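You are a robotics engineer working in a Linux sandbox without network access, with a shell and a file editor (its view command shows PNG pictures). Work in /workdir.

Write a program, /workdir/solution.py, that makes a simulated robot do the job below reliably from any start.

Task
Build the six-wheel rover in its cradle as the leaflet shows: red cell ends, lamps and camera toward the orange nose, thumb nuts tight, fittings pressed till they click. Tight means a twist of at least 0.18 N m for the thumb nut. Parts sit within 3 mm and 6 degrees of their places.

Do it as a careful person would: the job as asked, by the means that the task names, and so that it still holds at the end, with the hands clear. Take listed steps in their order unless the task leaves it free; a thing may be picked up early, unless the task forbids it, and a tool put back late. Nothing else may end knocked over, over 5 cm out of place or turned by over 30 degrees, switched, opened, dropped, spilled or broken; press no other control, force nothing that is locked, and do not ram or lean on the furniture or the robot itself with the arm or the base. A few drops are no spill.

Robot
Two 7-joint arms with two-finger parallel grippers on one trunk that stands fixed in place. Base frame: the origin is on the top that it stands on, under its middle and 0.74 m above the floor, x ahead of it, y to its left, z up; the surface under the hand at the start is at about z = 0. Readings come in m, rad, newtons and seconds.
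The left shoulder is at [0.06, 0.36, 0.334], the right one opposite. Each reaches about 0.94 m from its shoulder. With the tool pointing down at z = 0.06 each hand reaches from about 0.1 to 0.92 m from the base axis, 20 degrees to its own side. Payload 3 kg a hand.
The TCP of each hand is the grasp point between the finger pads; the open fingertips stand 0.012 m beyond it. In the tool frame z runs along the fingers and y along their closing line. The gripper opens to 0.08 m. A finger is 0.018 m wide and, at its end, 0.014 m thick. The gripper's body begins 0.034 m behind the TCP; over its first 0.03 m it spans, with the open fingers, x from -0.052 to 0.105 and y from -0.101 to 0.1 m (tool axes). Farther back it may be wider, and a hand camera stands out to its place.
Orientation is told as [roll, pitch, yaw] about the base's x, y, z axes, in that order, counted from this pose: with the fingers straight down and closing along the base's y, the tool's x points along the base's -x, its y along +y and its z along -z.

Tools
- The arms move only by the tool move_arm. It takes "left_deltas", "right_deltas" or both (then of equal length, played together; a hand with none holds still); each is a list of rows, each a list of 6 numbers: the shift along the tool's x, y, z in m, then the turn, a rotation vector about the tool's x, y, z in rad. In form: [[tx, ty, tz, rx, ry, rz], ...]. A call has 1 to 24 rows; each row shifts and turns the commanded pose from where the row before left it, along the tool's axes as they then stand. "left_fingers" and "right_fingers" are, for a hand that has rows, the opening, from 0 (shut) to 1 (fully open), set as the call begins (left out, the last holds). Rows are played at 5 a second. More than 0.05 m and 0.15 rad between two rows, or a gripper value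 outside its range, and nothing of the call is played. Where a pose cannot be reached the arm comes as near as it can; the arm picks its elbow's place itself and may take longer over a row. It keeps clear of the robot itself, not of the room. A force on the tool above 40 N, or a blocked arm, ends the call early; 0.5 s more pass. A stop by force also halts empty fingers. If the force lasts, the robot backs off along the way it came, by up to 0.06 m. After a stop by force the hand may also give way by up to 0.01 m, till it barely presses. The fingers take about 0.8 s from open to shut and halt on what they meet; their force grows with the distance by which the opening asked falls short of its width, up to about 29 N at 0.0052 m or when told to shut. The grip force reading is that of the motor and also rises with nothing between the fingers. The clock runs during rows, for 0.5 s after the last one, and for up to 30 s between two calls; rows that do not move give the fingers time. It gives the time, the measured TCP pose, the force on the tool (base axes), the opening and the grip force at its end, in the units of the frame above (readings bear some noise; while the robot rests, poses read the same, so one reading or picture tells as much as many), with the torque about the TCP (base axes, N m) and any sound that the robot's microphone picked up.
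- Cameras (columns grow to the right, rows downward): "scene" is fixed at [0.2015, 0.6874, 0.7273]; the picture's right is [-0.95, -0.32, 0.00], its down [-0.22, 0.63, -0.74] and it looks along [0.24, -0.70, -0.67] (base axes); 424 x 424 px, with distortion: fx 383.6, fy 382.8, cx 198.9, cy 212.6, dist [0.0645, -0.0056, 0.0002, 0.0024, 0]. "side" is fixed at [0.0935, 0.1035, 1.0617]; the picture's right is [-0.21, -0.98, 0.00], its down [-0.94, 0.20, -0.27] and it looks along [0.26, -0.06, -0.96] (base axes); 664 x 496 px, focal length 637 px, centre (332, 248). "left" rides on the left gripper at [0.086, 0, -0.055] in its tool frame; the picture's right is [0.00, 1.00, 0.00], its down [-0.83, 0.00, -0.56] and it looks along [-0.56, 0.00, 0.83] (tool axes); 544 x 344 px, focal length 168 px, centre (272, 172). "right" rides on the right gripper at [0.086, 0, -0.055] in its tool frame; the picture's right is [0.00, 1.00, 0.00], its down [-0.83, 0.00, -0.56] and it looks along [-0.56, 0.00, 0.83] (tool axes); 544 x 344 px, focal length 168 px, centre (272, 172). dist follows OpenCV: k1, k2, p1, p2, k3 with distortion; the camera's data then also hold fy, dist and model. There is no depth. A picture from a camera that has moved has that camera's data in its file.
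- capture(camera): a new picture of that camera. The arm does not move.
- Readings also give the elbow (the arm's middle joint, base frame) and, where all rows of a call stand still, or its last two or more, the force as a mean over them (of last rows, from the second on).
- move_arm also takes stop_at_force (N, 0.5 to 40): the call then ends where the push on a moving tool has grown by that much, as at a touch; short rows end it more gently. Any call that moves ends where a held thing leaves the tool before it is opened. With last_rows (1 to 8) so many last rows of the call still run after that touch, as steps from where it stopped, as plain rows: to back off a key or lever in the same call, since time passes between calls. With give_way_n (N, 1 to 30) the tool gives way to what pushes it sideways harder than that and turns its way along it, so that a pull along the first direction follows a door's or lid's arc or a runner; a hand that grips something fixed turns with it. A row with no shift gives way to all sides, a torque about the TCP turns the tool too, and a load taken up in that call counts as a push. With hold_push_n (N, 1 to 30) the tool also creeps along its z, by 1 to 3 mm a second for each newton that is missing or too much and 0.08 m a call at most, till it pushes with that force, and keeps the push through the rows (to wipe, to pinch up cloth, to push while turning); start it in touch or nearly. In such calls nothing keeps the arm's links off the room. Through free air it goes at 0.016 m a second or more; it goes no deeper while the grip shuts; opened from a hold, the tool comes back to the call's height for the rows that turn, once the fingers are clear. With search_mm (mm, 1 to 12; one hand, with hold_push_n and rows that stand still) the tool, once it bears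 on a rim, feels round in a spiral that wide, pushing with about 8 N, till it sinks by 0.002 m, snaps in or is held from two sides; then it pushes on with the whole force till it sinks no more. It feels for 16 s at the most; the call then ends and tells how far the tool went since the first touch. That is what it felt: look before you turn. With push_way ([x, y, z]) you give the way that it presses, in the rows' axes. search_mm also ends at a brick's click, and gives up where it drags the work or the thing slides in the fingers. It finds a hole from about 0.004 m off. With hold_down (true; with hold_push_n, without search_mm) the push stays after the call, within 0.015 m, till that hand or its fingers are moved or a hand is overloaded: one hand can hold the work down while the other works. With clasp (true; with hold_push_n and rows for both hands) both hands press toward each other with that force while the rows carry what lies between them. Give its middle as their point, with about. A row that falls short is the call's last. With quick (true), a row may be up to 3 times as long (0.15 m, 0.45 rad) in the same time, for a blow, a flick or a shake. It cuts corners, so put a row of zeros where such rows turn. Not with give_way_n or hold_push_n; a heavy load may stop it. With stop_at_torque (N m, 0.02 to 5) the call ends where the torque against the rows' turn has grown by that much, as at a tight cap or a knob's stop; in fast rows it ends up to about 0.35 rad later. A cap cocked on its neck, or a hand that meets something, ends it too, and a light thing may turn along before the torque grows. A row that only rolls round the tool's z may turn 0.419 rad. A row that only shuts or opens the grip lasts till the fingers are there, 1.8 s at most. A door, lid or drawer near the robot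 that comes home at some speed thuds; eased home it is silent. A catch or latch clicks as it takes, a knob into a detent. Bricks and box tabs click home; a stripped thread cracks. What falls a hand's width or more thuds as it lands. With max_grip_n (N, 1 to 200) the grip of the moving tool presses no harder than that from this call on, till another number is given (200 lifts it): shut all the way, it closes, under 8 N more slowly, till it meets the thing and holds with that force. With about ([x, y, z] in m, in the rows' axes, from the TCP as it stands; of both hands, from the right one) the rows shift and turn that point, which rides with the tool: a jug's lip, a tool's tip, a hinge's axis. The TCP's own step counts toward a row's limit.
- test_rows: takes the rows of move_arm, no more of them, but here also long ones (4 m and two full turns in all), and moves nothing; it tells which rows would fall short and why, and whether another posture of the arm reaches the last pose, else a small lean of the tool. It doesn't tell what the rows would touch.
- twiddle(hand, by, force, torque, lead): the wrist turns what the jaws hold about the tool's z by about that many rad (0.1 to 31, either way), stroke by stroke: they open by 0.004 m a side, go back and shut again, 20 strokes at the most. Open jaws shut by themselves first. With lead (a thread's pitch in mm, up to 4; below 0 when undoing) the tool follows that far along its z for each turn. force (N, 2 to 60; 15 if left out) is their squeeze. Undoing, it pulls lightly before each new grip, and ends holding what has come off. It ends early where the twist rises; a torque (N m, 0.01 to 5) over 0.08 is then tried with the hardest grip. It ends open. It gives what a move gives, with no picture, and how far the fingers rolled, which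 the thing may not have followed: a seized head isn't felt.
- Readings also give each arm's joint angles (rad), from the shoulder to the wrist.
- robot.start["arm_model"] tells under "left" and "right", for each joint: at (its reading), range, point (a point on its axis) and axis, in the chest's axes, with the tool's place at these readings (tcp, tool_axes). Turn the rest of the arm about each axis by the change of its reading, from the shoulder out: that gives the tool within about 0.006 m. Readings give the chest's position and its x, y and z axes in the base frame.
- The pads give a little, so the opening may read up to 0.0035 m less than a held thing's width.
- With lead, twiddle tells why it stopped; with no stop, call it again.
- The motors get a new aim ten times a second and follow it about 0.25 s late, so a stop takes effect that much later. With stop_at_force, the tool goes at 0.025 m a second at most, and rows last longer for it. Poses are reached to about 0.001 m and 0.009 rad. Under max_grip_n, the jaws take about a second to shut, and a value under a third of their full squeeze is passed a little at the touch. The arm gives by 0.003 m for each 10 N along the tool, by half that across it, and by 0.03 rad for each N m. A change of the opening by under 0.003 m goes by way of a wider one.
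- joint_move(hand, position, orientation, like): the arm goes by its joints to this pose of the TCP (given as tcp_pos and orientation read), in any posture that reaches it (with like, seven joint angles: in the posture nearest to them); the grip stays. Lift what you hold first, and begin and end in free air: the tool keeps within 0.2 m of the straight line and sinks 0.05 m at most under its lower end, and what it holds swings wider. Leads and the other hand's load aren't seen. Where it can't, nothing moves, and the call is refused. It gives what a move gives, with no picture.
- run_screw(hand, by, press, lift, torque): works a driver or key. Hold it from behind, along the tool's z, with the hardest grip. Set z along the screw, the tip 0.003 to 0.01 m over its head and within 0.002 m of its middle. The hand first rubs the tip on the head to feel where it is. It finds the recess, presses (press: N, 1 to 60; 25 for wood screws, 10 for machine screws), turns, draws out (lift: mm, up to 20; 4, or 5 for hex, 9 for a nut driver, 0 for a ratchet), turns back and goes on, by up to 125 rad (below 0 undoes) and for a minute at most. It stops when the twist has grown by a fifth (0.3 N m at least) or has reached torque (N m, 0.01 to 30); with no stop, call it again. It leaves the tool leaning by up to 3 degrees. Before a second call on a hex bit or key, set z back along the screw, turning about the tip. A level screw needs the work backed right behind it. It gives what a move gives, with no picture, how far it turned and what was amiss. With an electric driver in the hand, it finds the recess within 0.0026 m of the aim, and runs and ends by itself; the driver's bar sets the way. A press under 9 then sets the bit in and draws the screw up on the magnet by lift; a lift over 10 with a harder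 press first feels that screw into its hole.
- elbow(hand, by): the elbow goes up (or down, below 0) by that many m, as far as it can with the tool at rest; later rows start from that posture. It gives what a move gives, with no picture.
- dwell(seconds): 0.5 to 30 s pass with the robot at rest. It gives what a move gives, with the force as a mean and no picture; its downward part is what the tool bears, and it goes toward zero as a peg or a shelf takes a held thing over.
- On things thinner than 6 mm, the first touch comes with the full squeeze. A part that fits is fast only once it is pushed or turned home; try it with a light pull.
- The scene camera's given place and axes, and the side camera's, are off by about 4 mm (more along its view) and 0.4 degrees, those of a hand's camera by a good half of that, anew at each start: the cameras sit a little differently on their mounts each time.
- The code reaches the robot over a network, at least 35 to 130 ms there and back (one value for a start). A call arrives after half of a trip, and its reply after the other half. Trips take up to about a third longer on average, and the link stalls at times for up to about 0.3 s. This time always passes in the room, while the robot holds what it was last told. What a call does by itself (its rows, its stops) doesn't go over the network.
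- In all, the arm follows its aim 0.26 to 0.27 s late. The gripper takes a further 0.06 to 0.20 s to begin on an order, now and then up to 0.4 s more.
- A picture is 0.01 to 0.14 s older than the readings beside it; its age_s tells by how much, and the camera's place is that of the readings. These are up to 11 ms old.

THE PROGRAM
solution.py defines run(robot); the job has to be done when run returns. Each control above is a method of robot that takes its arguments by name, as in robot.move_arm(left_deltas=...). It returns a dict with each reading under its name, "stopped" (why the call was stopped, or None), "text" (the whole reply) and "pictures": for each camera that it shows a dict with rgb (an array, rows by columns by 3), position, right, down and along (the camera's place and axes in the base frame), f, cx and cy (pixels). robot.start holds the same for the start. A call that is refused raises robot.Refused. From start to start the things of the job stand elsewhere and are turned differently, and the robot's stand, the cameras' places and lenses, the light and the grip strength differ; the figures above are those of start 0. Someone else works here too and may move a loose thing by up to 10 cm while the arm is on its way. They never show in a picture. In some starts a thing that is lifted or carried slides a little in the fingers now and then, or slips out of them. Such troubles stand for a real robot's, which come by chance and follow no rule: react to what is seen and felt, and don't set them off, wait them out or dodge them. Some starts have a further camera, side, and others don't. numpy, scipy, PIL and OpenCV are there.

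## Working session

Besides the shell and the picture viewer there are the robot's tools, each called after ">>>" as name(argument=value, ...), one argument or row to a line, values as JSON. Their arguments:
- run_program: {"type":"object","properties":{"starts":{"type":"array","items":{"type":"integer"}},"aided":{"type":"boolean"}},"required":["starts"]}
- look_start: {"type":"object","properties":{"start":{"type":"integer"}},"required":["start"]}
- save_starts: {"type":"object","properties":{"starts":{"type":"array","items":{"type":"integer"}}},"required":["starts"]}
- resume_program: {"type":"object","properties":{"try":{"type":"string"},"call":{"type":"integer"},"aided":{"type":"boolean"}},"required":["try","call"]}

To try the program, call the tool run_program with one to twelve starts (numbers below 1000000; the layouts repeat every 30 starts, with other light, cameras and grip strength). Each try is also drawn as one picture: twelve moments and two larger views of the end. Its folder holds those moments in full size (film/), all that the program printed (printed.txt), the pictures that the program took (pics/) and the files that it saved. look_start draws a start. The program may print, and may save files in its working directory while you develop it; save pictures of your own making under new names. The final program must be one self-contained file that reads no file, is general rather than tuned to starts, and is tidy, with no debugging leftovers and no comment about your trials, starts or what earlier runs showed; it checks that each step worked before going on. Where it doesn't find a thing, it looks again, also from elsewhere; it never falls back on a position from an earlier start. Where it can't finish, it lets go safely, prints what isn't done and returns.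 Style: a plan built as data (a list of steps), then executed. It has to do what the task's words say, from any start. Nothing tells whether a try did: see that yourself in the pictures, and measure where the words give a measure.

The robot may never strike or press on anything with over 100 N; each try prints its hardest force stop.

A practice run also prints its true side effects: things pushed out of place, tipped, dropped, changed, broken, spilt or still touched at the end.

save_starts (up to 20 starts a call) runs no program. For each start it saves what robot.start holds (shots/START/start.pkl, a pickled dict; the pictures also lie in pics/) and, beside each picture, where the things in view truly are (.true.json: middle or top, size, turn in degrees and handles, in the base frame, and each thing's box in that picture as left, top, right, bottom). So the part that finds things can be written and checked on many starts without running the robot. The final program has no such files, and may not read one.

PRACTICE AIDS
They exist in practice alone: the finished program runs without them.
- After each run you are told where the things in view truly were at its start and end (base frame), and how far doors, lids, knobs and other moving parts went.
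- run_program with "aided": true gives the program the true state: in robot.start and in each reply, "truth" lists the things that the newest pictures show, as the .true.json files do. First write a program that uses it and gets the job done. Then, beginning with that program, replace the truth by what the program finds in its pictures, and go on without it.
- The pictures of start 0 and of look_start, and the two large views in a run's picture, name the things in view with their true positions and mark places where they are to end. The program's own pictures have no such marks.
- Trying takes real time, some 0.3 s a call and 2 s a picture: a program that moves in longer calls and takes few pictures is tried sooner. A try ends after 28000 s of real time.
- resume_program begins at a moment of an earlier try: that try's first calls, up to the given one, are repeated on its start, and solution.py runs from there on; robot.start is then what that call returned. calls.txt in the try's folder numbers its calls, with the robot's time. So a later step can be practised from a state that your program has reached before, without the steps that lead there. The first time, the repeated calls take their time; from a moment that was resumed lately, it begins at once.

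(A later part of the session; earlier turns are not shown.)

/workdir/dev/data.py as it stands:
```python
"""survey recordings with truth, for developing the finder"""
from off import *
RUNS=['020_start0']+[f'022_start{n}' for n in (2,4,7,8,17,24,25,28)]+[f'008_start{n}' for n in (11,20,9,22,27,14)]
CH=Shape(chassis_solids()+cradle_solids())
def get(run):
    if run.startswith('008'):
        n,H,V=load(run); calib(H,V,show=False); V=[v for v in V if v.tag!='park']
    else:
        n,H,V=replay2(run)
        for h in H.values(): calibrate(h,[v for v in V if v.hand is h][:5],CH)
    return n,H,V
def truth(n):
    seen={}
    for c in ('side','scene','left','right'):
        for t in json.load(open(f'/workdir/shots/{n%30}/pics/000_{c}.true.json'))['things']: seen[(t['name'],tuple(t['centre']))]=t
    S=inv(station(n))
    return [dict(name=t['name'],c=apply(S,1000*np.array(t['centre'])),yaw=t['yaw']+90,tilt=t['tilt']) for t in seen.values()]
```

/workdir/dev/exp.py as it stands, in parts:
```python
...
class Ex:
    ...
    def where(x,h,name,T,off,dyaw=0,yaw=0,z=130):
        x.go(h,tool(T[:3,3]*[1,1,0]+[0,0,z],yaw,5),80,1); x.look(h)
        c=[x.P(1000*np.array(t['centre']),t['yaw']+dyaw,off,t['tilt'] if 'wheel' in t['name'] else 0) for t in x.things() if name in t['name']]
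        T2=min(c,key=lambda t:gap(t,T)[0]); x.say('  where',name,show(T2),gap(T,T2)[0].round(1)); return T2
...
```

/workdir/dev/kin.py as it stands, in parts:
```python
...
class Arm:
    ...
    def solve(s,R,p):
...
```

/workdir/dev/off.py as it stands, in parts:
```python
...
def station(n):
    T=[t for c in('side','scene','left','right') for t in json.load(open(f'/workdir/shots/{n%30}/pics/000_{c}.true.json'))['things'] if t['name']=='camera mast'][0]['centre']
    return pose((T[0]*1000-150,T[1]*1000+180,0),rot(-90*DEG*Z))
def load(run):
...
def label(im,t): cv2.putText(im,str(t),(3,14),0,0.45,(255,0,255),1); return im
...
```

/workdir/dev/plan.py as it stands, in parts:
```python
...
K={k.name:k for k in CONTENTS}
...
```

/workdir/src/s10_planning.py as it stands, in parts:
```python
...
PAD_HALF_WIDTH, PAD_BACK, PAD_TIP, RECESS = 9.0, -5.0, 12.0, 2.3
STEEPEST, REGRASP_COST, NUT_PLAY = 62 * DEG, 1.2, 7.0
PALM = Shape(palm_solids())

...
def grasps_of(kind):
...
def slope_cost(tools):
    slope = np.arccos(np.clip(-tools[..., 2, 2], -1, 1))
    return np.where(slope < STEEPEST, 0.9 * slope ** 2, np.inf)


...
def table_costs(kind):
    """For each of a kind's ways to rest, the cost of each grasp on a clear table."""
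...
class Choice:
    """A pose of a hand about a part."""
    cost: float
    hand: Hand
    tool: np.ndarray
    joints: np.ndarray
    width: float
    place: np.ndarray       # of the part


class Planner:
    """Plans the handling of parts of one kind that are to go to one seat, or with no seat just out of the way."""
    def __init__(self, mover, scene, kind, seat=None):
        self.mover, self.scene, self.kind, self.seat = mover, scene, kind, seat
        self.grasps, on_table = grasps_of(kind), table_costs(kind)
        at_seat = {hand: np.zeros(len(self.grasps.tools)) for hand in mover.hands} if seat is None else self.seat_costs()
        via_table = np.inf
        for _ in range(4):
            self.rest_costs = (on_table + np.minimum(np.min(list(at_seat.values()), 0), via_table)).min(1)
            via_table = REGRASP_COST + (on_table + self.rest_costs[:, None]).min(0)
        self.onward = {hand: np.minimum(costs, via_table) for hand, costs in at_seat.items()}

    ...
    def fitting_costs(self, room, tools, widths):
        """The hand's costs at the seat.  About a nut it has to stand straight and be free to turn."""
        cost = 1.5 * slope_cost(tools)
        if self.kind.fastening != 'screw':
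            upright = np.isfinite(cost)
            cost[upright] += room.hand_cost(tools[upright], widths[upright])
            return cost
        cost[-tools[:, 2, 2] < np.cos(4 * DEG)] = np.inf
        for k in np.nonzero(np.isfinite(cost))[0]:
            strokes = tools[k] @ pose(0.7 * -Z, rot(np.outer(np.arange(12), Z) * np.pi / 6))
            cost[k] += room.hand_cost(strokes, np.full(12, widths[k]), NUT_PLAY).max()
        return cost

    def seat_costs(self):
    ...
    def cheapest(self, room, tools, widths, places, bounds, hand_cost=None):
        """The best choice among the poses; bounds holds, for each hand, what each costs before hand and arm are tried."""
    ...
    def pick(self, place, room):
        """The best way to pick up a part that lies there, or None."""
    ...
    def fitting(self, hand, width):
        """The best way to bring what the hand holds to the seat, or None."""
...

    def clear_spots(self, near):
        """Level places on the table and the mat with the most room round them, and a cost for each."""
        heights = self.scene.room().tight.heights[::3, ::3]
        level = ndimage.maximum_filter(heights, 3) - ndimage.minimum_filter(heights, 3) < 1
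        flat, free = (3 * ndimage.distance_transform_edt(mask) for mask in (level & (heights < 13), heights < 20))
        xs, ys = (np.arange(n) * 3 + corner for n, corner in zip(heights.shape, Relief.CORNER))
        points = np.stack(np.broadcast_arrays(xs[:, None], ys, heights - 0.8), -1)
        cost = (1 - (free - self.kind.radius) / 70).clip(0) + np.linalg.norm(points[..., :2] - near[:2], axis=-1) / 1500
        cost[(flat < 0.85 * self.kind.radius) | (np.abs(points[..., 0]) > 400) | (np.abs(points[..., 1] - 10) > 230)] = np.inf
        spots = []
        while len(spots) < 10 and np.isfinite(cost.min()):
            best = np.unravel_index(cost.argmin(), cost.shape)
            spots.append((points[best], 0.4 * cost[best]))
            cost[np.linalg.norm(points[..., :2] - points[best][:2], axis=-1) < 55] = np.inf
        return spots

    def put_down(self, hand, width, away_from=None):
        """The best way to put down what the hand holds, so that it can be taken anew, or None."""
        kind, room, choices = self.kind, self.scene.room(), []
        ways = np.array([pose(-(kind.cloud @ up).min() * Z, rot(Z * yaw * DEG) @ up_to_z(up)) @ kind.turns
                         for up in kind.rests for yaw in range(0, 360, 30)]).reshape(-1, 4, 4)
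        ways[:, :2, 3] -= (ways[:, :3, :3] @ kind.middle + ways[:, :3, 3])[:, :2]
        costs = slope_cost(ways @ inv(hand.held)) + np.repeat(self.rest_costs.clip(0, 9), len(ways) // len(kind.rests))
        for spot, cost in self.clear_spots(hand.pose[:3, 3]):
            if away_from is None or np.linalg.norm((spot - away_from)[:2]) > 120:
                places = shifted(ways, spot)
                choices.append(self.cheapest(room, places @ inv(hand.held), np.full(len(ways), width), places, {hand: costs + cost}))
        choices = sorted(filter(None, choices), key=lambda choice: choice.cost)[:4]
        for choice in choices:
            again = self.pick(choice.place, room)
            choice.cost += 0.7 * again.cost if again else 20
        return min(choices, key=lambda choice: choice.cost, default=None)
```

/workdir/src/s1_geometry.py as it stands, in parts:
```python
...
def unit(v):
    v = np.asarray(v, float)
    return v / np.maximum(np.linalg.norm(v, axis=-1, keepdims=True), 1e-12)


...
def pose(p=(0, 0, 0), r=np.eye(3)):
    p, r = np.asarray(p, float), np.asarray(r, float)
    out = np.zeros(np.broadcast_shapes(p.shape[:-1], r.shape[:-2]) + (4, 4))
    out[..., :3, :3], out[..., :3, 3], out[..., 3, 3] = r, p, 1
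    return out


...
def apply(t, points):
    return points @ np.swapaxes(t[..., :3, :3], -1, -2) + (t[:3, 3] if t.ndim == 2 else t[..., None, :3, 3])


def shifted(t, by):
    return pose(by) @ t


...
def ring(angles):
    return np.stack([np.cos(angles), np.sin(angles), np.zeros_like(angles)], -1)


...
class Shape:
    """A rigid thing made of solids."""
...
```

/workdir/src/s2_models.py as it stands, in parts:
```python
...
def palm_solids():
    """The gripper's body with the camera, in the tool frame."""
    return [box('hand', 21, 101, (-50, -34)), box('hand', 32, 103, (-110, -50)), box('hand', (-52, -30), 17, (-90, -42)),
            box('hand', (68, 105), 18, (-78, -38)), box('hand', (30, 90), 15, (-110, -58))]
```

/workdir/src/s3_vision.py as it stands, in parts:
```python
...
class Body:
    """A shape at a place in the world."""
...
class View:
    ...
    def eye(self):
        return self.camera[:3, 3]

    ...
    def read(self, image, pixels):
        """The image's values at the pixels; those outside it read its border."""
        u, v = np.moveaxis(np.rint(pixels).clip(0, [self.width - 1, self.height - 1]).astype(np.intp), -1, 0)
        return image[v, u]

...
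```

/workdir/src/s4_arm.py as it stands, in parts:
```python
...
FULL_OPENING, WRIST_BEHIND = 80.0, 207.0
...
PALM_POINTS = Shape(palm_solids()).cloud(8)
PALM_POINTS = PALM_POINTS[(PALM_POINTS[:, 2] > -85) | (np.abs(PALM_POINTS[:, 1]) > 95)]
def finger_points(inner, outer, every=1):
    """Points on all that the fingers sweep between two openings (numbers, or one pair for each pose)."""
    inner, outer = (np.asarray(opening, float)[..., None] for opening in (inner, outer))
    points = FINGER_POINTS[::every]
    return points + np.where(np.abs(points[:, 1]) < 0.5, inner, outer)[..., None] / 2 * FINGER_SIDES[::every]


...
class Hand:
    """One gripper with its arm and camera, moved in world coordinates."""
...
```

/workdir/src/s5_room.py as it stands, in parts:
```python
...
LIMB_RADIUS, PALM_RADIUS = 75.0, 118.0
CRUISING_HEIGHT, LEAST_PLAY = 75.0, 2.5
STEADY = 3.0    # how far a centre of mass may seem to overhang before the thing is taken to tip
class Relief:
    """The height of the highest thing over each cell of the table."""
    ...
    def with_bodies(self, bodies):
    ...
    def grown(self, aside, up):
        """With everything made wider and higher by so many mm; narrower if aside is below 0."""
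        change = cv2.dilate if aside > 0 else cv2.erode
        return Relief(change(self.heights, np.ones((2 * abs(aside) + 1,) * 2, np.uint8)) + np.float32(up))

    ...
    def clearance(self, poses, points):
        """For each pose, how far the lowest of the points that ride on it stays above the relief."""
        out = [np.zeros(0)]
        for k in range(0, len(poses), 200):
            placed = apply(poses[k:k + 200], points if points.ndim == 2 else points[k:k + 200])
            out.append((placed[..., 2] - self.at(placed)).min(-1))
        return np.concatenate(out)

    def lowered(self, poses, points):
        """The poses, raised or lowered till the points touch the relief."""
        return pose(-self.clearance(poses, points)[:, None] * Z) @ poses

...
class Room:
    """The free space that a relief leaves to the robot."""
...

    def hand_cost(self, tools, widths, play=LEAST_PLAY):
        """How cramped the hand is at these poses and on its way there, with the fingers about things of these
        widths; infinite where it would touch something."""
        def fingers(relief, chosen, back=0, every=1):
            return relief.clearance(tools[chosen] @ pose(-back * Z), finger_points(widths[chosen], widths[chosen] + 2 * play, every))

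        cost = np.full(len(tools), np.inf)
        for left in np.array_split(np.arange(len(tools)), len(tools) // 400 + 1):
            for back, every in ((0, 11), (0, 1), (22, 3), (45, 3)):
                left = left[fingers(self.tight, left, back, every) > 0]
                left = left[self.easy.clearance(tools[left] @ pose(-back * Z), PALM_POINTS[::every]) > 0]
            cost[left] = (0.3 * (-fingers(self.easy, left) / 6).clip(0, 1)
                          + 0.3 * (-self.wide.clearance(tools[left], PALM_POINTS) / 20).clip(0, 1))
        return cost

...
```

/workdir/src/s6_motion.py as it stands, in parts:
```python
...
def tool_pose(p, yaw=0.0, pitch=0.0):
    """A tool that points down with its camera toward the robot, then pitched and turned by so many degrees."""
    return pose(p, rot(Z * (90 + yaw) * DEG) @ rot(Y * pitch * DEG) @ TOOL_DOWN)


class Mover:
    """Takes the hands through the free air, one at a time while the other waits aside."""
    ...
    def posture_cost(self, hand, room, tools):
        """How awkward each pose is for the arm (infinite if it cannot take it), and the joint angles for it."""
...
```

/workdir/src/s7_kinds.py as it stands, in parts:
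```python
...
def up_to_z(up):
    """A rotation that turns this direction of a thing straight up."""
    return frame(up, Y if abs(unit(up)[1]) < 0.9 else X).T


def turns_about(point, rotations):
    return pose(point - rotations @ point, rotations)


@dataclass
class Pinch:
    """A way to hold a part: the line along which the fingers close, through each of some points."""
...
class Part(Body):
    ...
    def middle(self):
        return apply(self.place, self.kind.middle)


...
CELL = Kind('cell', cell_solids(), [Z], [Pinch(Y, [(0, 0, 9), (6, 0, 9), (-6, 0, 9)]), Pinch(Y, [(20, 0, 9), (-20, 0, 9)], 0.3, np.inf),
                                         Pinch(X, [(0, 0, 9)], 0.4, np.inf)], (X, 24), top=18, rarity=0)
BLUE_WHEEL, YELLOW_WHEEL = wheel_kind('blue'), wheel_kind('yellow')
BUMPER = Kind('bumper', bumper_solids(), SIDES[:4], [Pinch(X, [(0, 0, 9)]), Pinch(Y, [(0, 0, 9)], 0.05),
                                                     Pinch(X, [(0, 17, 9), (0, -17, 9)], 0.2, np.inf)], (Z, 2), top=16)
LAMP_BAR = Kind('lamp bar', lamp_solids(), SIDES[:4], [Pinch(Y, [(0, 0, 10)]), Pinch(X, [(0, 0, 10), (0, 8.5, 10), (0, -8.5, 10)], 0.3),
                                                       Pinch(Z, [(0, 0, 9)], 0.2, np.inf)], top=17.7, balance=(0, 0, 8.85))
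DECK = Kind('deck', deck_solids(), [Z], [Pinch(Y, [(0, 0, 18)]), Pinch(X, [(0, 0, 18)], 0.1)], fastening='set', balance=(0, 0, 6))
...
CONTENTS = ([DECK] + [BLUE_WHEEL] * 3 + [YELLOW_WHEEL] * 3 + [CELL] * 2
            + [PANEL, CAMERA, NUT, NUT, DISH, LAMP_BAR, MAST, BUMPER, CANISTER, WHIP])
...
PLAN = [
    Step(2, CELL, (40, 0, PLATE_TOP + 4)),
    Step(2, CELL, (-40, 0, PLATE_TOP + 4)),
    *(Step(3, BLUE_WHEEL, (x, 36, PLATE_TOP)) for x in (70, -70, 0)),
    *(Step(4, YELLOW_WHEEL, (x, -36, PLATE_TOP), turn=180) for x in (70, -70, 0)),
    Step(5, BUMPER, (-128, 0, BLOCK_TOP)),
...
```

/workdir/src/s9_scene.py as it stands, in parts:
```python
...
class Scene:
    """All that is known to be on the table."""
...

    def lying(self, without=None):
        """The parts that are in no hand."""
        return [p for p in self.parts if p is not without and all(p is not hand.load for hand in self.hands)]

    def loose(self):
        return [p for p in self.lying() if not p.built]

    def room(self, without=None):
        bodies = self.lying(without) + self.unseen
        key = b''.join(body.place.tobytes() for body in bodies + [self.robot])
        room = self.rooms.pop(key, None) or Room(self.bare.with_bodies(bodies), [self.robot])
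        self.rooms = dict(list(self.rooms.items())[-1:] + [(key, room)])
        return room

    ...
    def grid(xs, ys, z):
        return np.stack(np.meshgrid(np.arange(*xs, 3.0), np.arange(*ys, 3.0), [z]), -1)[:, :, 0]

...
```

```bash
cd /workdir/dev; cat > t26.py <<'E'
from plan import *
import s5_room
def setup(run):
    n=int(run.split('start')[-1])
    class Rb: start=pickle.load(open(f'/workdir/shots/{n%30}/start.pkl','rb'))
    hands=[Hand(Rb,h) for h in('left','right')]
    for h in hands: h.base=inv(station(n))
    sc=Scene(hands); sc.unseen=[]; sc.parts=[Part(K[a].shape,T,K[a]) for a,T in pickle.load(open(f'/workdir/v/det_{run}.pkl','rb'))]; return sc,Mover(Rb,hands,sc)
def rm(sc,bodies,relax=False):
    r=Room(sc.bare.with_bodies(bodies),[sc.robot])
    if relax: r.easy=r.tight
    return r
f=lambda c:'  - ' if c is None else '%.2f'%c.cost
if __name__=='__main__':
  for run in sys.argv[1:] or RUNS:
    sc,mv=setup(run)
    for st in PLAN:
        seat=([p.place for p in sc.parts if p.kind is st.on]+[pose()])[0]@st.seat; pl=Planner(mv,sc,st.kind,seat)
        opts=[(pl.pick(p.place,sc.room(p)),p) for p in sc.loose() if p.kind is st.kind]; p=opts[0][1]; opts=[o for o in opts if o[0]]
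        if opts: p=min(opts,key=lambda o:o[0].cost)[1]
        else:
            built=[q for q in sc.parts if q.built]
            print(run[4:],p.kind.name,p.middle.round(),'up',p.place[2,:3].round(1),'relaxed',f(pl.pick(p.place,rm(sc,sc.lying(p),True))),'alone',f(pl.pick(p.place,rm(sc,built))),'alone+rel',f(pl.pick(p.place,rm(sc,built,True))),'bare',f(pl.pick(p.place,rm(sc,[]))),f(pl.pick(p.place,rm(sc,[],True))),flush=True)
        p.place=seat; p.built=True
E
export OMP_NUM_THREADS=1 OPENBLAS_NUM_THREADS=1; python3 t26.py
```

```text
start0 cell [-318.   38.   19.] up [-0.  0.  1.] relaxed 2.46 alone   -  alone+rel 2.46 bare   -  2.46
start0 bumper [-180.  -74.   19.] up [-0.  0.  1.] relaxed 1.55 alone   -  alone+rel 1.55 bare 2.28 1.55
start2 cell [-329.   13.   19.] up [-0.  0.  1.] relaxed   -  alone   -  alone+rel   -  bare   -    - 
start2 cell [-363. -120.   19.] up [ 0.1  0.3 -1. ] relaxed   -  alone   -  alone+rel 6.20 bare   -  6.20
start4 cell [-345.  100.   19.] up [-0.   0.1  1. ] relaxed 3.08 alone   -  alone+rel 3.08 bare   -  3.08
start4 bumper [-276.  212.   14.] up [-0.1 -0.2  1. ] relaxed   -  alone 0.17 alone+rel 0.17 bare 0.17 0.17
start4 lamp bar [252. 211.   9.] up [ 0. -0.  1.] relaxed   -  alone   -  alone+rel   -  bare   -    - 
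start7 bumper [-12. -82.  19.] up [-0.  0.  1.] relaxed   -  alone   -  alone+rel   -  bare 0.52 0.37
start8 bumper [-93.  63.  19.] up [-0. -0.  1.] relaxed   -  alone   -  alone+rel   -  bare   -    - 
start8 lamp bar [ -27. -114.   19.] up [ 0. -0.  1.] relaxed 1.66 alone   -  alone+rel 1.66 bare 0.54 0.30
start24 lamp bar [155.  53.  19.] up [ 0. -0.  1.] relaxed 2.51 alone 2.69 alone+rel 2.51 bare 1.98 1.98
start28 cell [-204.  -54.   19.] up [ 0.  -0.2  1. ] relaxed   -  alone   -  alone+rel   -  bare   -    - 
start11 thumb nut [-349.    1.   17.] up [-0. -0.  1.] relaxed   -  alone   -  alone+rel   -  bare   -    - 
start9 cell [-344. -152.   14.] up [ 0.2  1.  -0.1] relaxed   -  alone 1.85 alone+rel 1.62 bare 1.85 1.62
start9 lamp bar [  4. -82.  19.] up [-0.  0.  1.] relaxed   -  alone   -  alone+rel   -  bare 2.30 2.13
start27 cell [-240.  113.   19.] up [ 0. -0.  1.] relaxed 2.94 alone 0.20 alone+rel 0.20 bare 0.20 0.20
start27 cell [-375.  124.   19.] up [-0.   0.5  0.9] relaxed   -  alone 2.68 alone+rel 2.61 bare 2.68 2.61
start14 bumper [-57.  67.  18.] up [-0. -0.  1.] relaxed   -  alone   -  alone+rel   -  bare 0.62 0.32
```

```bash
cd /workdir/dev; cat > t27.py <<'E'
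from t26 import *
def top(sc,c,half=130,s=1.2):
    h=sc.bare.with_bodies(sc.lying()).heights; i,j=(np.array(c[:2])-Relief.CORNER).astype(int)
    im=cv2.applyColorMap((h[i-half:i+half,j-half:j+half].T[::-1].clip(0,100)*2.55).astype(np.uint8),cv2.COLORMAP_TURBO)[:,:,::-1]
    im=cv2.resize(im,None,fx=s,fy=s,interpolation=0); cv2.circle(im,(int(half*s),)*2,2,(255,255,255),-1); return im
if __name__=='__main__':
  ims=[]
  for run,c in [('020_start0',(-318,38)),('022_start2',(-329,13)),('022_start2',(-363,-120)),('022_start4',(252,211)),('022_start8',(-93,63)),('022_start28',(-204,-54)),('008_start11',(-349,1)),('008_start9',(4,-82))]:
    sc,mv=setup(run); ims.append(label(top(sc,c),run[4:]))
  grid(ims,4)
E
python3 t27.py
```

```text
(no output)
```

View /workdir/v/a.png

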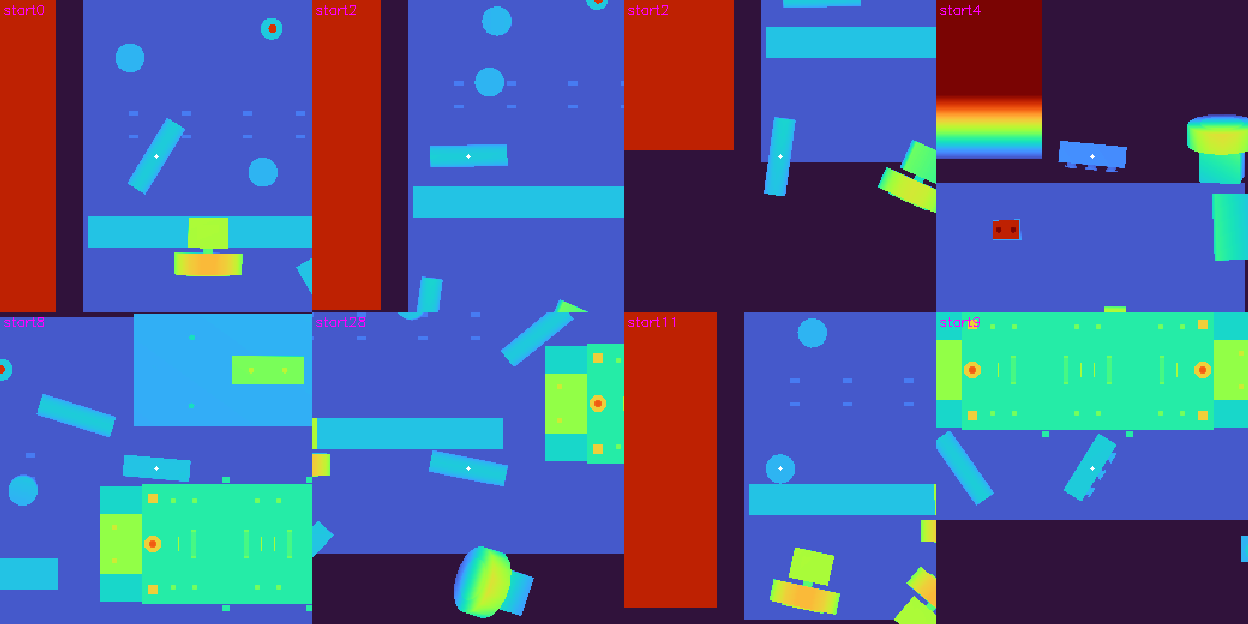

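```bash
cd /workdir/src; python3 - <<'E'
import re
def sub(f,a,b):
    s=open(f).read(); assert s.count(a)==1,(f,a,s.count(a)); open(f,'w').write(s.replace(a,b))
# soft margins
s=open('s5_room.py').read()
i=s.index('    def hand_cost('); 
s=s[:i]+'''    def hand_cost(self, tools, widths):
        """How cramped the hand is at these poses and on its way there, with the fingers about things of these
        widths; infinite where it would touch something."""
        def fingers(relief, chosen, play, back=0, every=1):
            points = finger_points(widths[chosen], widths[chosen] + 2 * play, every)
            return relief.clearance(tools[chosen] @ pose(-back * Z), points)

        cost = np.full(len(tools), np.inf)
        for left in np.array_split(np.arange(len(tools)), len(tools) // 400 + 1):
            for back, every in ((0, 11), (0, 1), (22, 3), (45, 3)):
                left = left[fingers(self.tight, left, LEAST_PLAY, back, every) > 0]
                left = left[self.tight.clearance(tools[left] @ pose(-back * Z), PALM_POINTS[::every]) > 0]
            cost[left] = (0.3 * (-fingers(self.easy, left, 3) / 6).clip(0, 1) + 0.6 * (fingers(self.tight, left, 2.5) < 0)
                          + 0.3 * (-self.wide.clearance(tools[left], PALM_POINTS) / 20).clip(0, 1)
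                          + 0.9 * (-self.easy.clearance(tools[left], PALM_POINTS) / 2).clip(0, 1))
        return cost

    def play(self, tool, width):
        """How far each finger may stand off a thing of this width."""
        for play in (9, 7, 5.5, 4, 3, 2):
            points = finger_points(width, min(width + 2.4 * play, FULL_OPENING))
            if self.tight.clearance(tool @ pose(-np.outer((0, 11, 22, 45), Z)), points).min() > 0:
                return play
        return LEAST_PLAY
'''
s=s.replace('CRUISING_HEIGHT, LEAST_PLAY = 75.0, 2.5','CRUISING_HEIGHT, LEAST_PLAY = 75.0, 1.3')
open('s5_room.py','w').write(s)
sub('s10_planning.py','room.hand_cost(strokes, np.full(12, widths[k]), NUT_PLAY).max()','room.hand_cost(strokes, np.full(12, widths[k] + 2 * NUT_PLAY)).max()')
sub('s10_planning.py','62 * DEG, 1.2, 7.0','62 * DEG, 1.2, 5.0')
# more holds
sub('s7_kinds.py','''Pinch(X, [(0, 0, 9)], 0.4, np.inf)], (X, 24)''','''Pinch(X, [(0, 0, 9), (0, 0, 13)], 0.4, np.inf)], (X, 24)''')
sub('s7_kinds.py','''[Pinch(X, [(0, 0, 9)]), Pinch(Y, [(0, 0, 9)], 0.05),
                                                     Pinch(X, [(0, 17, 9), (0, -17, 9)], 0.2, np.inf)]''','''[Pinch(X, [(0, 0, 9), (0, 0, 13)]), Pinch(Y, [(0, 0, 9), (0, 0, 13)], 0.05),
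                                                     Pinch(X, [(0, 17, 9), (0, -17, 9), (0, 17, 13), (0, -17, 13)], 0.2, np.inf),
                                                     Pinch(Y, [(4, 0, 12), (-4, 0, 12)], 0.3, np.inf), Pinch(Z, [(0, 0, 8)], 0.2, np.inf)]''')
sub('s7_kinds.py','''[Pinch(Y, [(0, 0, 10)]), Pinch(X, [(0, 0, 10), (0, 8.5, 10), (0, -8.5, 10)], 0.3),
                                                       Pinch(Z, [(0, 0, 9)], 0.2, np.inf)]''','''[Pinch(Y, [(0, 0, 10), (0, 0, 14)]), Pinch(X, [(0, 0, 10), (0, 8.5, 10), (0, -8.5, 10)], 0.3),
                                                       Pinch(Y, [(4, 0, 13), (-4, 0, 13)], 0.3, np.inf), Pinch(Z, [(0, 0, 9)], 0.2, np.inf)]''')
# rooms without several parts
sub('s9_scene.py','''    def lying(self, without=None):
        """The parts that are in no hand."""
        return [p for p in self.parts if p is not without and all(p is not hand.load for hand in self.hands)]''','''    def lying(self, *without):
        """The parts that are in no hand."""
        return [p for p in self.parts if p not in without and all(p is not hand.load for hand in self.hands)]''')
sub('s9_scene.py','''    def room(self, without=None):
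        bodies = self.lying(without) + self.unseen''','''    def room(self, *without, added=()):
        bodies = self.lying(*without) + self.unseen + list(added)''')
s=open('s10_planning.py').read()
s=s.replace("at_seat = {hand: np.zeros(len(self.grasps.tools)) for hand in mover.hands} if seat is None else self.seat_costs()",
"anywhere = self.grasps.fitting_costs + 1.5 * slope_cost(self.grasps.tools)\n        at_seat = dict.fromkeys(mover.hands, anywhere) if seat is None else self.seat_costs()")
i=s.index('    def put_down(')
s=s[:i]+'''    def put_down(self, hand, width, away_from=()):
        """The best way to put down what the hand holds, so that it can be taken anew, or None."""
        kind, room, best = self.kind, self.scene.room(), None
        ways = np.array([pose(-(kind.cloud @ up).min() * Z, rot(Z * yaw * DEG) @ up_to_z(up)) @ kind.turns
                         for up in kind.rests for yaw in range(0, 360, 30)]).reshape(-1, 4, 4)
        ways[:, :2, 3] -= (ways[:, :3, :3] @ kind.middle + ways[:, :3, 3])[:, :2]
        slopes = slope_cost(ways @ inv(hand.held))
        costs = slopes + np.repeat(self.rest_costs.clip(0, 9), len(ways) // len(kind.rests))
        for k, (spot, cramped) in enumerate(self.clear_spots(hand.pose[:3, 3], away_from) * 2):
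            places, whims = shifted(ways, spot), np.repeat(self.random.random(len(ways) // len(kind.turns)), len(kind.turns))
            bounds = costs + 0.04 * k * whims
            choice = self.cheapest(room, places @ inv(hand.held), np.full(len(ways), width), places, {hand: bounds})
            if choice:
                way, again = gap(choice.place, places)[1].argmin(), self.pick(choice.place, room)
                choice.cost += slopes[way] - bounds[way] + cramped + (again.cost if again else 20)
                best = min(choice, best or choice, key=lambda c: c.cost)
            if best and best.cost < costs.min() + 0.3 + 0.05 * k:
                break
        return best

    def blockers(self, part):
        """The loose parts that stand in the way of the best hold that the part would offer without them."""
        others = [other for other in self.scene.loose() if other is not part]
        choice = self.pick(part.place, self.scene.room(part, *others))
        if choice is None:
            return []
        points = np.r_[finger_points(choice.width, choice.width + 5), PALM_POINTS]
        way = choice.tool @ pose(-np.outer((0, 22, 45), Z))
        return [other for other in others if np.linalg.norm(other.middle - part.middle) < 150 + other.kind.radius
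                and Relief().with_bodies([other]).grown(2, 1).clearance(way, points).min() < 0]

    def shove(self, part):
        """The best way to push a part with the shut fingers to where it can be picked up, or None."""
        room, ground, options = self.scene.room(part), self.scene.ground(part), []
        for way, aside in itertools.product(ring(np.arange(16) * np.pi / 8), (0, 0.55, -0.55)):
            touch, places = slide(part, way, aside)
            free = np.cumprod(ground.clearance(places, self.kind.feet) > -1.5).sum()
            for steps in {min(free, len(places) // 2), free} if free > 4 else ():
                choice = self.pusher(room, part, touch, way * steps * SLIDE_STEP)
                if choice:
                    choice.place = ground.lowered(places[steps - 1][None], self.kind.feet)[0]
                    choice.cost += 0.6 * gap(part.place, choice.place)[1] + 0.1 * abs((choice.place - part.place)[2, 3])
                    options.append(choice)
        options = sorted(options, key=lambda option: option.cost)[:30]
        for option in options:
            again = self.pick(option.place, room)
            option.cost += again.cost if again else 20 - np.linalg.norm(option.stroke) / 20
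        return min(options, key=lambda option: option.cost, default=None)

    def pusher(self, room, part, touch, stroke):
        """The best pose of the shut fingers just behind a point of the part, for pushing it by the stroke."""
        way, fingers = unit(stroke), finger_points(0, 0)
        turns = np.array([tool_pose((0, 0, 0), yaw + np.arctan2(way[1], way[0]) / DEG, pitch)
                          for yaw in range(0, 360, 45) for pitch in (0, 20, -20, 40, -40)])
        turned, top = apply(turns, fingers), apply(part.place, self.kind.cloud)[:, 2].max()
        lowest = turned[..., 2].min(1)
        front = np.where(turned[..., 2] - lowest[:, None] < top - touch[2] + 2, turned @ way, -np.inf).max(1)
        tips = turned[..., :2].mean(1, where=turned[..., 2:] < lowest[:, None, None] + 4)
        tools = pose(touch - np.c_[tips, lowest + 3] - (front - tips @ way[:2] + 3)[:, None] * way) @ turns
        path = [shifted(tools, f * stroke) for f in np.linspace(0, 1, 8)]
        spare = np.min([np.minimum(room.tight.clearance(t, fingers) - 1, room.easy.clearance(t, PALM_POINTS)) for t in path], 0)
        raised = (-spare).clip(0)
        free = np.nonzero(touch[2] - 3 + raised < min(top - 4, touch[2] + 5))[0]
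        tools, best = pose(raised[free, None] * Z) @ tools[free], None
        for hand in self.mover.hands if len(free) else ():
            costs, joints = self.mover.posture_cost(hand, room, np.r_[tools, shifted(tools, stroke)])
            costs = costs.reshape(2, -1).max(0) + slope_cost(tools) + 0.05 * raised[free]
            if costs.min() < (best.cost if best else np.inf):
                best = Choice(costs.min(), hand, tools[costs.argmin()], joints[costs.argmin()], 0, part.place, stroke)
        return best
'''
s=s.replace('''    def clear_spots(self, near):''','''    def clear_spots(self, near, away_from):''')
s=s.replace('''        spots = []
        while len(spots) < 10''','''        for point in away_from:
            cost[np.linalg.norm(points[..., :2] - point[:2], axis=-1) < 130 + self.kind.radius] = np.inf
        cost[(np.abs(points[..., 0]) < 190) & (np.abs(points[..., 1]) < 125 + self.kind.radius)] += 3
        spots = []
        while len(spots) < 10''')
s=s.replace('''        self.grasps, on_table = grasps_of(kind), table_costs(kind)
''','''        self.grasps, on_table, self.random = grasps_of(kind), table_costs(kind), np.random.default_rng(0)
''')
s=s.replace('''@dataclass
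class Choice:''','''def slide(part, way, aside):
    """Where a fingertip touches a part when it comes this way, off its middle by a share of its half breadth,
    and the places that the part then passes through."""
    place, across, places = part.place, np.cross(Z, way), []
    points = apply(place, part.kind.cloud) - apply(place, part.kind.balance)
    lane = apply(place, part.kind.balance) @ across + aside * np.abs(points @ across).max()
    inertia, front, touch = 0.6 * (points[:, :2] ** 2).sum(1).mean(), None, None
    for _ in range(SLIDE_STEPS):
        points, centre = apply(place, part.kind.cloud), apply(place, part.kind.balance)
        points = points[np.abs(points @ across - lane) < PAD_HALF_WIDTH]
        if front is None:
            front = (points @ way).min()
            touch = front * way + lane * across + min(centre[2], points[:, 2].min() + 10) * Z
        front += SLIDE_STEP
        depths = (front - points @ way).clip(0)
        if not depths.any():
            break
        arm = np.cross(Z, np.average(points, 0, depths) - centre)
        shift = np.linalg.solve(np.eye(3) + np.outer(arm, arm) / inertia, depths.max() * way)
        place = pose(shift) @ turns_about(centre, rot(Z * (arm @ shift) / inertia)) @ place
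        places.append(place)
    return touch, np.array(places)


@dataclass
class Choice:''')
s=s.replace('''    place: np.ndarray       # of the part
''','''    place: np.ndarray           # of the part
    stroke: np.ndarray = None   # of a push
''')
s=s.replace("PALM = Shape(palm_solids())","SLIDE_STEP, SLIDE_STEPS = 3.0, 24\nPALM = Shape(palm_solids())")
open('s10_planning.py','w').write(s)
E
cd ../dev; cat > plan.py <<'E'
"""plays the plan offline on recorded detections"""
from data import *
from s10_planning import *
from s4_arm import Hand
K={k.name:k for k in CONTENTS}
tl=lambda T:np.arccos(-T[2,2].clip(-1,1))/DEG
def setup(run):
    n=int(run.split('start')[-1])
    class Rb: start=pickle.load(open(f'/workdir/shots/{n%30}/start.pkl','rb'))
    hands=[Hand(Rb,h) for h in('left','right')]
    for h in hands: h.base=inv(station(n))
    sc=Scene(hands); sc.unseen=[]; sc.parts=[Part(K[a].shape,T,K[a]) for a,T in pickle.load(open(f'/workdir/v/det_{run}.pkl','rb'))]; return sc,Mover(Rb,hands,sc)
def play(run,verbose):
    sc,mv=setup(run); T0=time.time(); line=[]; I=lambda v:v.round().astype(int).tolist()
    def take(c,p): h=c.hand; h.load=p; h.held=inv(c.tool)@c.place; h.reported=inv(h.base)@c.tool; return h
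    def free(p,pl,chain):
        b=[x for x in pl.blockers(p) if x not in chain]
        if b and len(chain)<2: return f' BLOCKER'+aside(b[0],chain+[p])
        t=time.time(); c=pl.shove(p)
        if not c: return f' NO SHOVE {I(p.middle)}'
        a=p.middle; p.place=c.place; return f' SHOVE {p.kind.name} {I(a)}->{I(p.middle)} c={c.cost:.1f} tilt {tl(c.tool):.0f} {time.time()-t:.0f}s'
    def aside(p,chain):
        pl=Planner(mv,sc,p.kind); c=pl.pick(p.place,sc.room(p))
        if not c: return free(p,pl,chain)
        h=take(c,p); d=pl.put_down(h,c.width,[x.middle for x in chain]); h.load=None; a=p.middle; p.place=d.place
        return f' aside {p.kind.name} {I(a)} c={c.cost:.1f} ->{I(p.middle)}'
    for st in PLAN:
        t=time.time(); seat=([p.place for p in sc.parts if p.kind is st.on]+[pose()])[0]@st.seat; txt=''; tot=0; B=Body(st.kind.shape,seat)
        for p in sc.loose():
            for k in range(3):
                if p.kind is st.kind or np.linalg.norm((p.middle-seat[:3,3])[:2])>170: break
                under=Relief().with_bodies([p]).grown(3,3).clearance(seat[None],st.kind.cloud)[0]<0
                if under or not Planner(mv,sc,p.kind).pick(p.place,sc.room(p,added=[B])): txt+=' AHEAD'+aside(p,[])
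                else: break
        pl=Planner(mv,sc,st.kind,seat); t1=time.time()-t
        for k in range(6):
            opts=[(pl.pick(p.place,sc.room(p)),p) for p in sc.loose() if p.kind is st.kind]; p=opts[0][1]; opts=[o for o in opts if o[0]]
            if not opts: txt+=free(p,pl,[]); continue
            c,p=min(opts,key=lambda o:o[0].cost); h=take(c,p); tot=tot or c.cost
            txt+=f' [{h.name[0]} {I(p.middle)} c={c.cost:.1f} t{tl(c.tool):.0f} w={c.width:.0f}]'
            f=pl.fitting(h,c.width)
            if f: txt+=f' fit {f.cost:.1f} t{tl(f.tool):.0f} g={I(inv(h.held)[:3,3])}'; h.load=None; break
            d=pl.put_down(h,c.width); h.load=None
            if not d: txt+=' NO PUT'; tot=99; break
            p.place=d.place; txt+=f' put t{tl(d.tool):.0f}'
        else: tot=99
        p.place=seat; p.built=True; line.append(f'{tot:.1f}'+'*'*k)
        if verbose or tot>6 or k>2 or any(c.isupper() for c in txt): print(f'{run[4:]} {st.kind.name} {t1:.1f}+{time.time()-t-t1:.1f}s',txt)
    print(run[4:],' '.join(line),'%.0fs'%(time.time()-T0),flush=True)
if __name__=='__main__':
    if sys.argv[1]=='v':
        for k in dict.fromkeys(CONTENTS): t=time.time(); g=grasps_of(k); table_costs(k); print(k.name,len(g.tools),'%.1fs'%(time.time()-t),end='; ')
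        print()
    for r in sys.argv[2:] or RUNS: play(r,sys.argv[1]=='v')
E
cat > plans.sh <<'E'
cd /workdir/dev; export OMP_NUM_THREADS=1 OPENBLAS_NUM_THREADS=1
python3 plan.py q 020_start0 022_start2 022_start4 022_start7 022_start8 022_start17 022_start24 > ../v/o1.txt 2>&1 &
python3 plan.py q 022_start25 022_start28 008_start11 008_start20 008_start9 008_start22 008_start27 008_start14 > ../v/o2.txt 2>&1; wait; cut -c1-250 ../v/o1.txt ../v/o2.txt
E
sh plans.sh
```

```text
start0 1.3 2.7* 0.6 0.6 2.6 0.7 0.6 2.0 1.9* 0.3 0.2 0.3 0.6 0.0 0.0 0.9 0.6 0.0 0.4 13s
start2 cell 0.3+2.7s  SHOVE cell [-329, 13, 19]->[-258, 24, 19] c=0.8 tilt 20 2s [r [-258, 24, 19] c=0.2 t3 w=18] fit 0.0 t0 g=[0, 0, 3]
start2 cell 0.4+1.0s  BLOCKER aside yellow wheel [-246, -136, 29] c=0.3 ->[-45, -219, 28] [r [-363, -120, 19] c=7.1 t30 w=18] put t0 [l [195, -219, 9] c=0.2 t0 w=18] fit 0.0 t0 g=[0, 0, 3]
start2 yellow wheel 0.4+0.2s  AHEAD aside lamp bar [19, -121, 19] c=0.6 ->[-156, -156, 9] [r [-45, -219, 28] c=0.8 t0 w=57] fit 0.5 t0 g=[0, 26, 14]
start2 yellow wheel 0.1+1.1s  [l [-322, 304, 23] c=6.0 t34 w=18] put t25 [r [-54, -180, 28] c=4.1 t35 w=18] put t55 [l [228, -165, 28] c=1.2 t15 w=18] fit 0.9 t30 g=[23, 26, 36]
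start2 0.2* 7.1** 0.6 0.6 0.2 0.6 0.8 6.0** 1.6* 0.2 0.2 0.3 0.5 0.3 0.0 0.0 0.6 0.0 0.6 13s
start4 yellow wheel 0.3+0.3s  AHEAD aside canister [92, -83, 26] c=0.1 ->[123, -147, 16] [r [-276, 8, 38] c=0.6 t1 w=18] fit 0.4 t0 g=[0, 26, 45]
start4 lamp bar 0.2+1.8s  SHOVE lamp bar [252, 211, 9]->[267, 235, 9] c=1.2 tilt 20 2s [r [267, 235, 9] c=0.3 t1 w=56] fit 0.0 t0 g=[0, 0, 17]
start4 1.5 4.0* 0.6 0.7 0.2 0.6 0.7 0.2 1.9 0.3* 0.2 0.7 1.1 0.0 0.1 0.0 0.6 0.0 0.8 10s
start7 yellow wheel 0.4+0.1s  AHEAD aside bumper [-12, -82, 19] c=0.6 ->[-3, -165, 8] [r [-316, -114, 39] c=0.7 t1 w=18] fit 0.4 t10 g=[-18, 26, 40]
start7 0.4 0.5 0.6 0.7 5.2** 0.7 0.6 0.7 1.3* 1.9* 0.2 0.4 1.5 0.0 0.0 0.1 0.6 0.0 0.7 10s
start8 blue wheel 0.7+0.2s  AHEAD aside bumper [-93, 63, 19] c=2.4 ->[-312, 240, 8] [l [404, -114, 22] c=1.2 t1 w=57] fit 0.9 t30 g=[0, 30, 19]
start8 0.3 2.1 0.6 1.2 5.7** 0.6 0.9 4.2* 0.1 2.5 0.2 0.3 2.2* 0.0 0.0 0.0 0.6 0.0 0.3 12s
start17 yellow wheel 0.4+0.1s  AHEAD aside thumb nut [-93, -81, 17] c=0.2 ->[-93, -141, 7] [l [-276, 146, 39] c=1.0 t13 w=57] fit 0.6 t10 g=[0, 27, 17]
start17 0.4 0.5 0.7 0.8 5.3** 0.6 1.0 4.0 0.7 0.1 0.2 0.3 0.5 0.0 0.1 0.0 0.6 0.0 0.4 9s
start24 blue wheel 0.4+0.3s  AHEAD aside lamp bar [155, 53, 19] c=0.7 ->[231, -183, 9] [l [263, 70, 39] c=0.6 t10 w=18] fit 0.3 t0 g=[0, 26, 45]
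start24 0.4 0.9 0.6 0.8 4.9** 0.6 0.9 2.2* 0.1 0.1 0.2 0.6 1.9* 0.0 0.3 0.0 0.6 0.0 0.2 9s
start25 0.3 2.9* 0.6 0.8 0.3 0.6 0.8 4.1* 0.6 0.3 0.2 0.3 0.7 0.1 0.9 0.1 0.6 0.1 0.1 13s
start28 2.3* 2.6* 0.7 0.7 3.3* 0.6 0.6 0.9 2.3 0.0 0.2 0.3 0.7 0.0 0.0 0.0 0.6 0.0 0.5 8s
start11 yellow wheel 0.4+0.2s  AHEAD aside lamp bar [56, -99, 19] c=0.4 ->[57, -156, 9] [r [-204, -37, 39] c=0.6 t0 w=18] fit 0.3 t0 g=[0, 26, 45]
start11 thumb nut 0.8+3.4s  SHOVE thumb nut [-349, 1, 17]->[-364, -1, 17] c=19.5 tilt 20 1s NO SHOVE [-364, -1, 17] NO SHOVE [-364, -1, 17] NO SHOVE [-364, -1, 17] NO SHOVE [-364, -1, 17] NO SHOVE [-364, -1, 17]
start11 0.5 0.7 0.6 0.6 0.1 0.6 0.7 2.2 1.4* 1.9* 0.2 0.3 99.0***** 0.0 1.0 0.0 0.6 0.1 0.0 12s
start20 1.0 3.4* 0.6 0.6 0.2 0.8 1.3 2.6 0.8 0.0 0.2 0.6 1.5 4.0* 0.0 0.3 0.6 0.1 0.4 9s
start9 cell 0.3+0.5s  BLOCKER aside yellow wheel [-222, -128, 39] c=0.3 ->[-162, -168, 28] [r [-344, -152, 14] c=5.6 t12 w=18] fit 0.1 t0 g=[6, 0, 12]
start9 yellow wheel 0.5+0.2s  AHEAD aside lamp bar [4, -82, 19] c=1.1 ->[-15, -156, 9] [r [-347, -37, 39] c=0.6 t2 w=18] fit 0.3 t0 g=[0, 26, 45]
start9 0.5 5.6* 0.6 0.6 0.7 0.6 0.6 0.1 1.3* 2.1* 0.2 0.3 0.7 0.0 0.1 0.0 0.6 0.1 2.0 9s
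start22 0.2 2.3* 0.8 1.0 1.0 0.6 0.7 0.3 1.4* 0.1 0.2 0.3 0.6 3.8* 0.0 0.0 0.6 0.1 0.6 8s
start27 cell 0.4+1.6s  BLOCKER aside yellow wheel [-341, 21, 39] c=0.6 ->[-258, -216, 28] BLOCKER aside yellow wheel [-296, 167, 39] c=0.6 ->[57, -219, 28] [l [-375, 124, 19] c=2.7 t32 w=64] put t5 [l [-312, 240, 9] c=0.2 t0 w=18] fit 0.0 t0 g=[-6, 0
Traceback (most recent call last):
  File "/workdir/dev/plan.py", line 54, in <module>
    for r in sys.argv[2:] or RUNS: play(r,sys.argv[1]=='v')
                                   ~~~~^^^^^^^^^^^^^^^^^^^^
  File "/workdir/dev/plan.py", line 33, in play
    if under or not Planner(mv,sc,p.kind).pick(p.place,sc.room(p,added=[B])): txt+=' AHEAD'+aside(p,[])
                                                                                            ~~~~~^^^^^^
  File "/workdir/dev/plan.py", line 25, in aside
    h=take(c,p); d=pl.put_down(h,c.width,[x.middle for x in chain]); h.load=None; a=p.middle; p.place=d.place
                                                                                                      ^^^^^^^
AttributeError: 'NoneType' object has no attribute 'place'
```

```bash
cd /workdir/src; python3 - <<'E'
def sub(f,a,b):
    s=open(f).read(); assert s.count(a)==1,(f,a,s.count(a)); open(f,'w').write(s.replace(a,b))
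sub('s10_planning.py','''            touch, places = slide(part, way, aside)
            free = np.cumprod(ground.clearance(places, self.kind.feet) > -1.5).sum()
''','''            touch, turning = slide(part, way, aside)
            guided = pose(np.outer(np.arange(1, SLIDE_STEPS + 1), SLIDE_STEP * way)) @ part.place
            free, free_if_guided = (np.cumprod(ground.clearance(t, self.kind.feet) > -1.5).sum() for t in (turning, guided))
            places, free = (guided, free_if_guided) if free < min(5, len(turning), free_if_guided) else (turning, free)
''')
E
cd ../dev; export OMP_NUM_THREADS=1; cat > t28.py <<'E'
from plan import *
sc,mv=setup('008_start11'); p=min(sc.parts,key=lambda p:np.linalg.norm(p.middle-[-349,1,17])); pl=Planner(mv,sc,p.kind)
room,ground=sc.room(p),sc.ground(p)
print(p.place.round(2))
for aside in (0,.55,-.55):
    touch,T=slide(p,X,aside); print(touch,len(T),T[-1,:3,3],ground.clearance(T,p.kind.feet).round(1), pl.pusher(room,p,touch,60*X))
E
python3 t28.py; sed -i 's/h.load=None; a=p.middle; p.place=d.place/h.load=None; a=p.middle\n        if not d: return f" NO PUT {p.kind.name} {I(a)} c={c.cost:.1f} t{tl(c.tool):.0f} w={c.width:.0f} {p.place[2].round(1)}"\n        p.place=d.place/' plan.py; python3 plan.py q 008_start11 008_start27 008_start14 | cut -c1-300
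```

```text
[[  -0.53    0.85   -0.   -349.01]
 [  -0.85   -0.53   -0.      0.64]
 [  -0.     -0.      1.     10.25]
 [   0.      0.      0.      1.  ]]
[-361.11    0.54   17.15] 24 [-277.     -1.21   10.25] [  0.2   0.2   0.2   0.2   0.2   0.2   0.2   0.2   0.2   0.2   0.2   0.2   0.2  -2.5 -16.3 -16.3 -16.3 -16.3 -16.3 -16.3 -16.3 -16.3 -16.3 -16.3] None
[-361.11    7.24   17.15] 20 [-302.89  -13.87   10.25] [  0.2   0.2   0.2 -16.3 -16.3 -16.3 -16.3 -16.3 -16.3 -16.3 -16.3 -16.3 -16.3 -16.3 -16.3 -16.3 -16.3 -16.3 -16.3 -16.3] None
[-361.11   -6.16   17.15] 20 [-301.03   15.06   10.25] [0.2 0.2 0.2 0.2 0.2 0.2 0.2 0.2 0.2 0.2 0.2 0.2 0.2 0.2 0.2 0.2 0.2 0.2 0.2 0.2] None
start11 yellow wheel 0.4+0.2s  AHEAD aside lamp bar [56, -99, 19] c=0.4 ->[57, -156, 9] [r [-204, -37, 39] c=0.6 t0 w=18] fit 0.3 t0 g=[0, 26, 45]
start11 thumb nut 0.8+1.0s  SHOVE thumb nut [-349, 1, 17]->[-277, 1, 17] c=1.1 tilt 40 1s [r [-277, 1, 17] c=0.6 t0 w=24] fit 0.1 t0 g=[0, 0, 20]
start11 0.5 0.7 0.6 0.6 0.1 0.6 0.7 2.2 1.4* 1.9* 0.2 0.3 0.6* 0.0 1.0 0.0 0.6 0.1 0.0 14s
start27 cell 0.4+1.7s  BLOCKER aside yellow wheel [-341, 21, 39] c=0.6 ->[-258, -216, 28] BLOCKER aside yellow wheel [-296, 167, 39] c=0.6 ->[57, -219, 28] [l [-375, 124, 19] c=2.7 t32 w=64] put t5 [l [-312, 240, 9] c=0.2 t0 w=18] fit 0.0 t0 g=[-6, 0, 15]
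start27 blue wheel 0.6+0.3s  AHEAD NO PUT deck [10, 132, 37] c=0.1 t0 w=59 [ 0.   0.   1.  19.3] AHEAD NO PUT deck [10, 132, 37] c=0.1 t0 w=59 [ 0.   0.   1.  19.3] AHEAD NO PUT deck [10, 132, 37] c=0.1 t0 w=59 [ 0.   0.   1.  19.3] [l [355, -82, 39] c=0.8 t9 w=57] fit 0.4 t0 g=[0, 26, 17]
start27 yellow wheel 0.6+0.3s  AHEAD aside camera [100, -89, 21] c=1.5 ->[-312, 99, 21] [l [57, -219, 28] c=0.6 t0 w=18] fit 0.5 t0 g=[0, 26, 45]
start27 2.9* 2.7*** 0.8 0.8 5.0** 0.6 0.8 1.1 1.4* 0.9 0.2 0.6 0.9 0.0 0.1 0.0 0.6 0.1 0.5 12s
start14 blue wheel 0.6+0.2s  AHEAD aside bumper [-57, 67, 18] c=0.8 ->[-312, 240, 8] [l [202, -92, 39] c=0.6 t9 w=18] fit 0.4 t0 g=[0, 26, 45]
start14 0.4 1.8 0.6 0.6 3.9* 0.6 0.8 2.9* 0.3 0.1 0.2 0.3 0.4 0.0 0.0 0.0 0.6 0.1 0.1 8s
```

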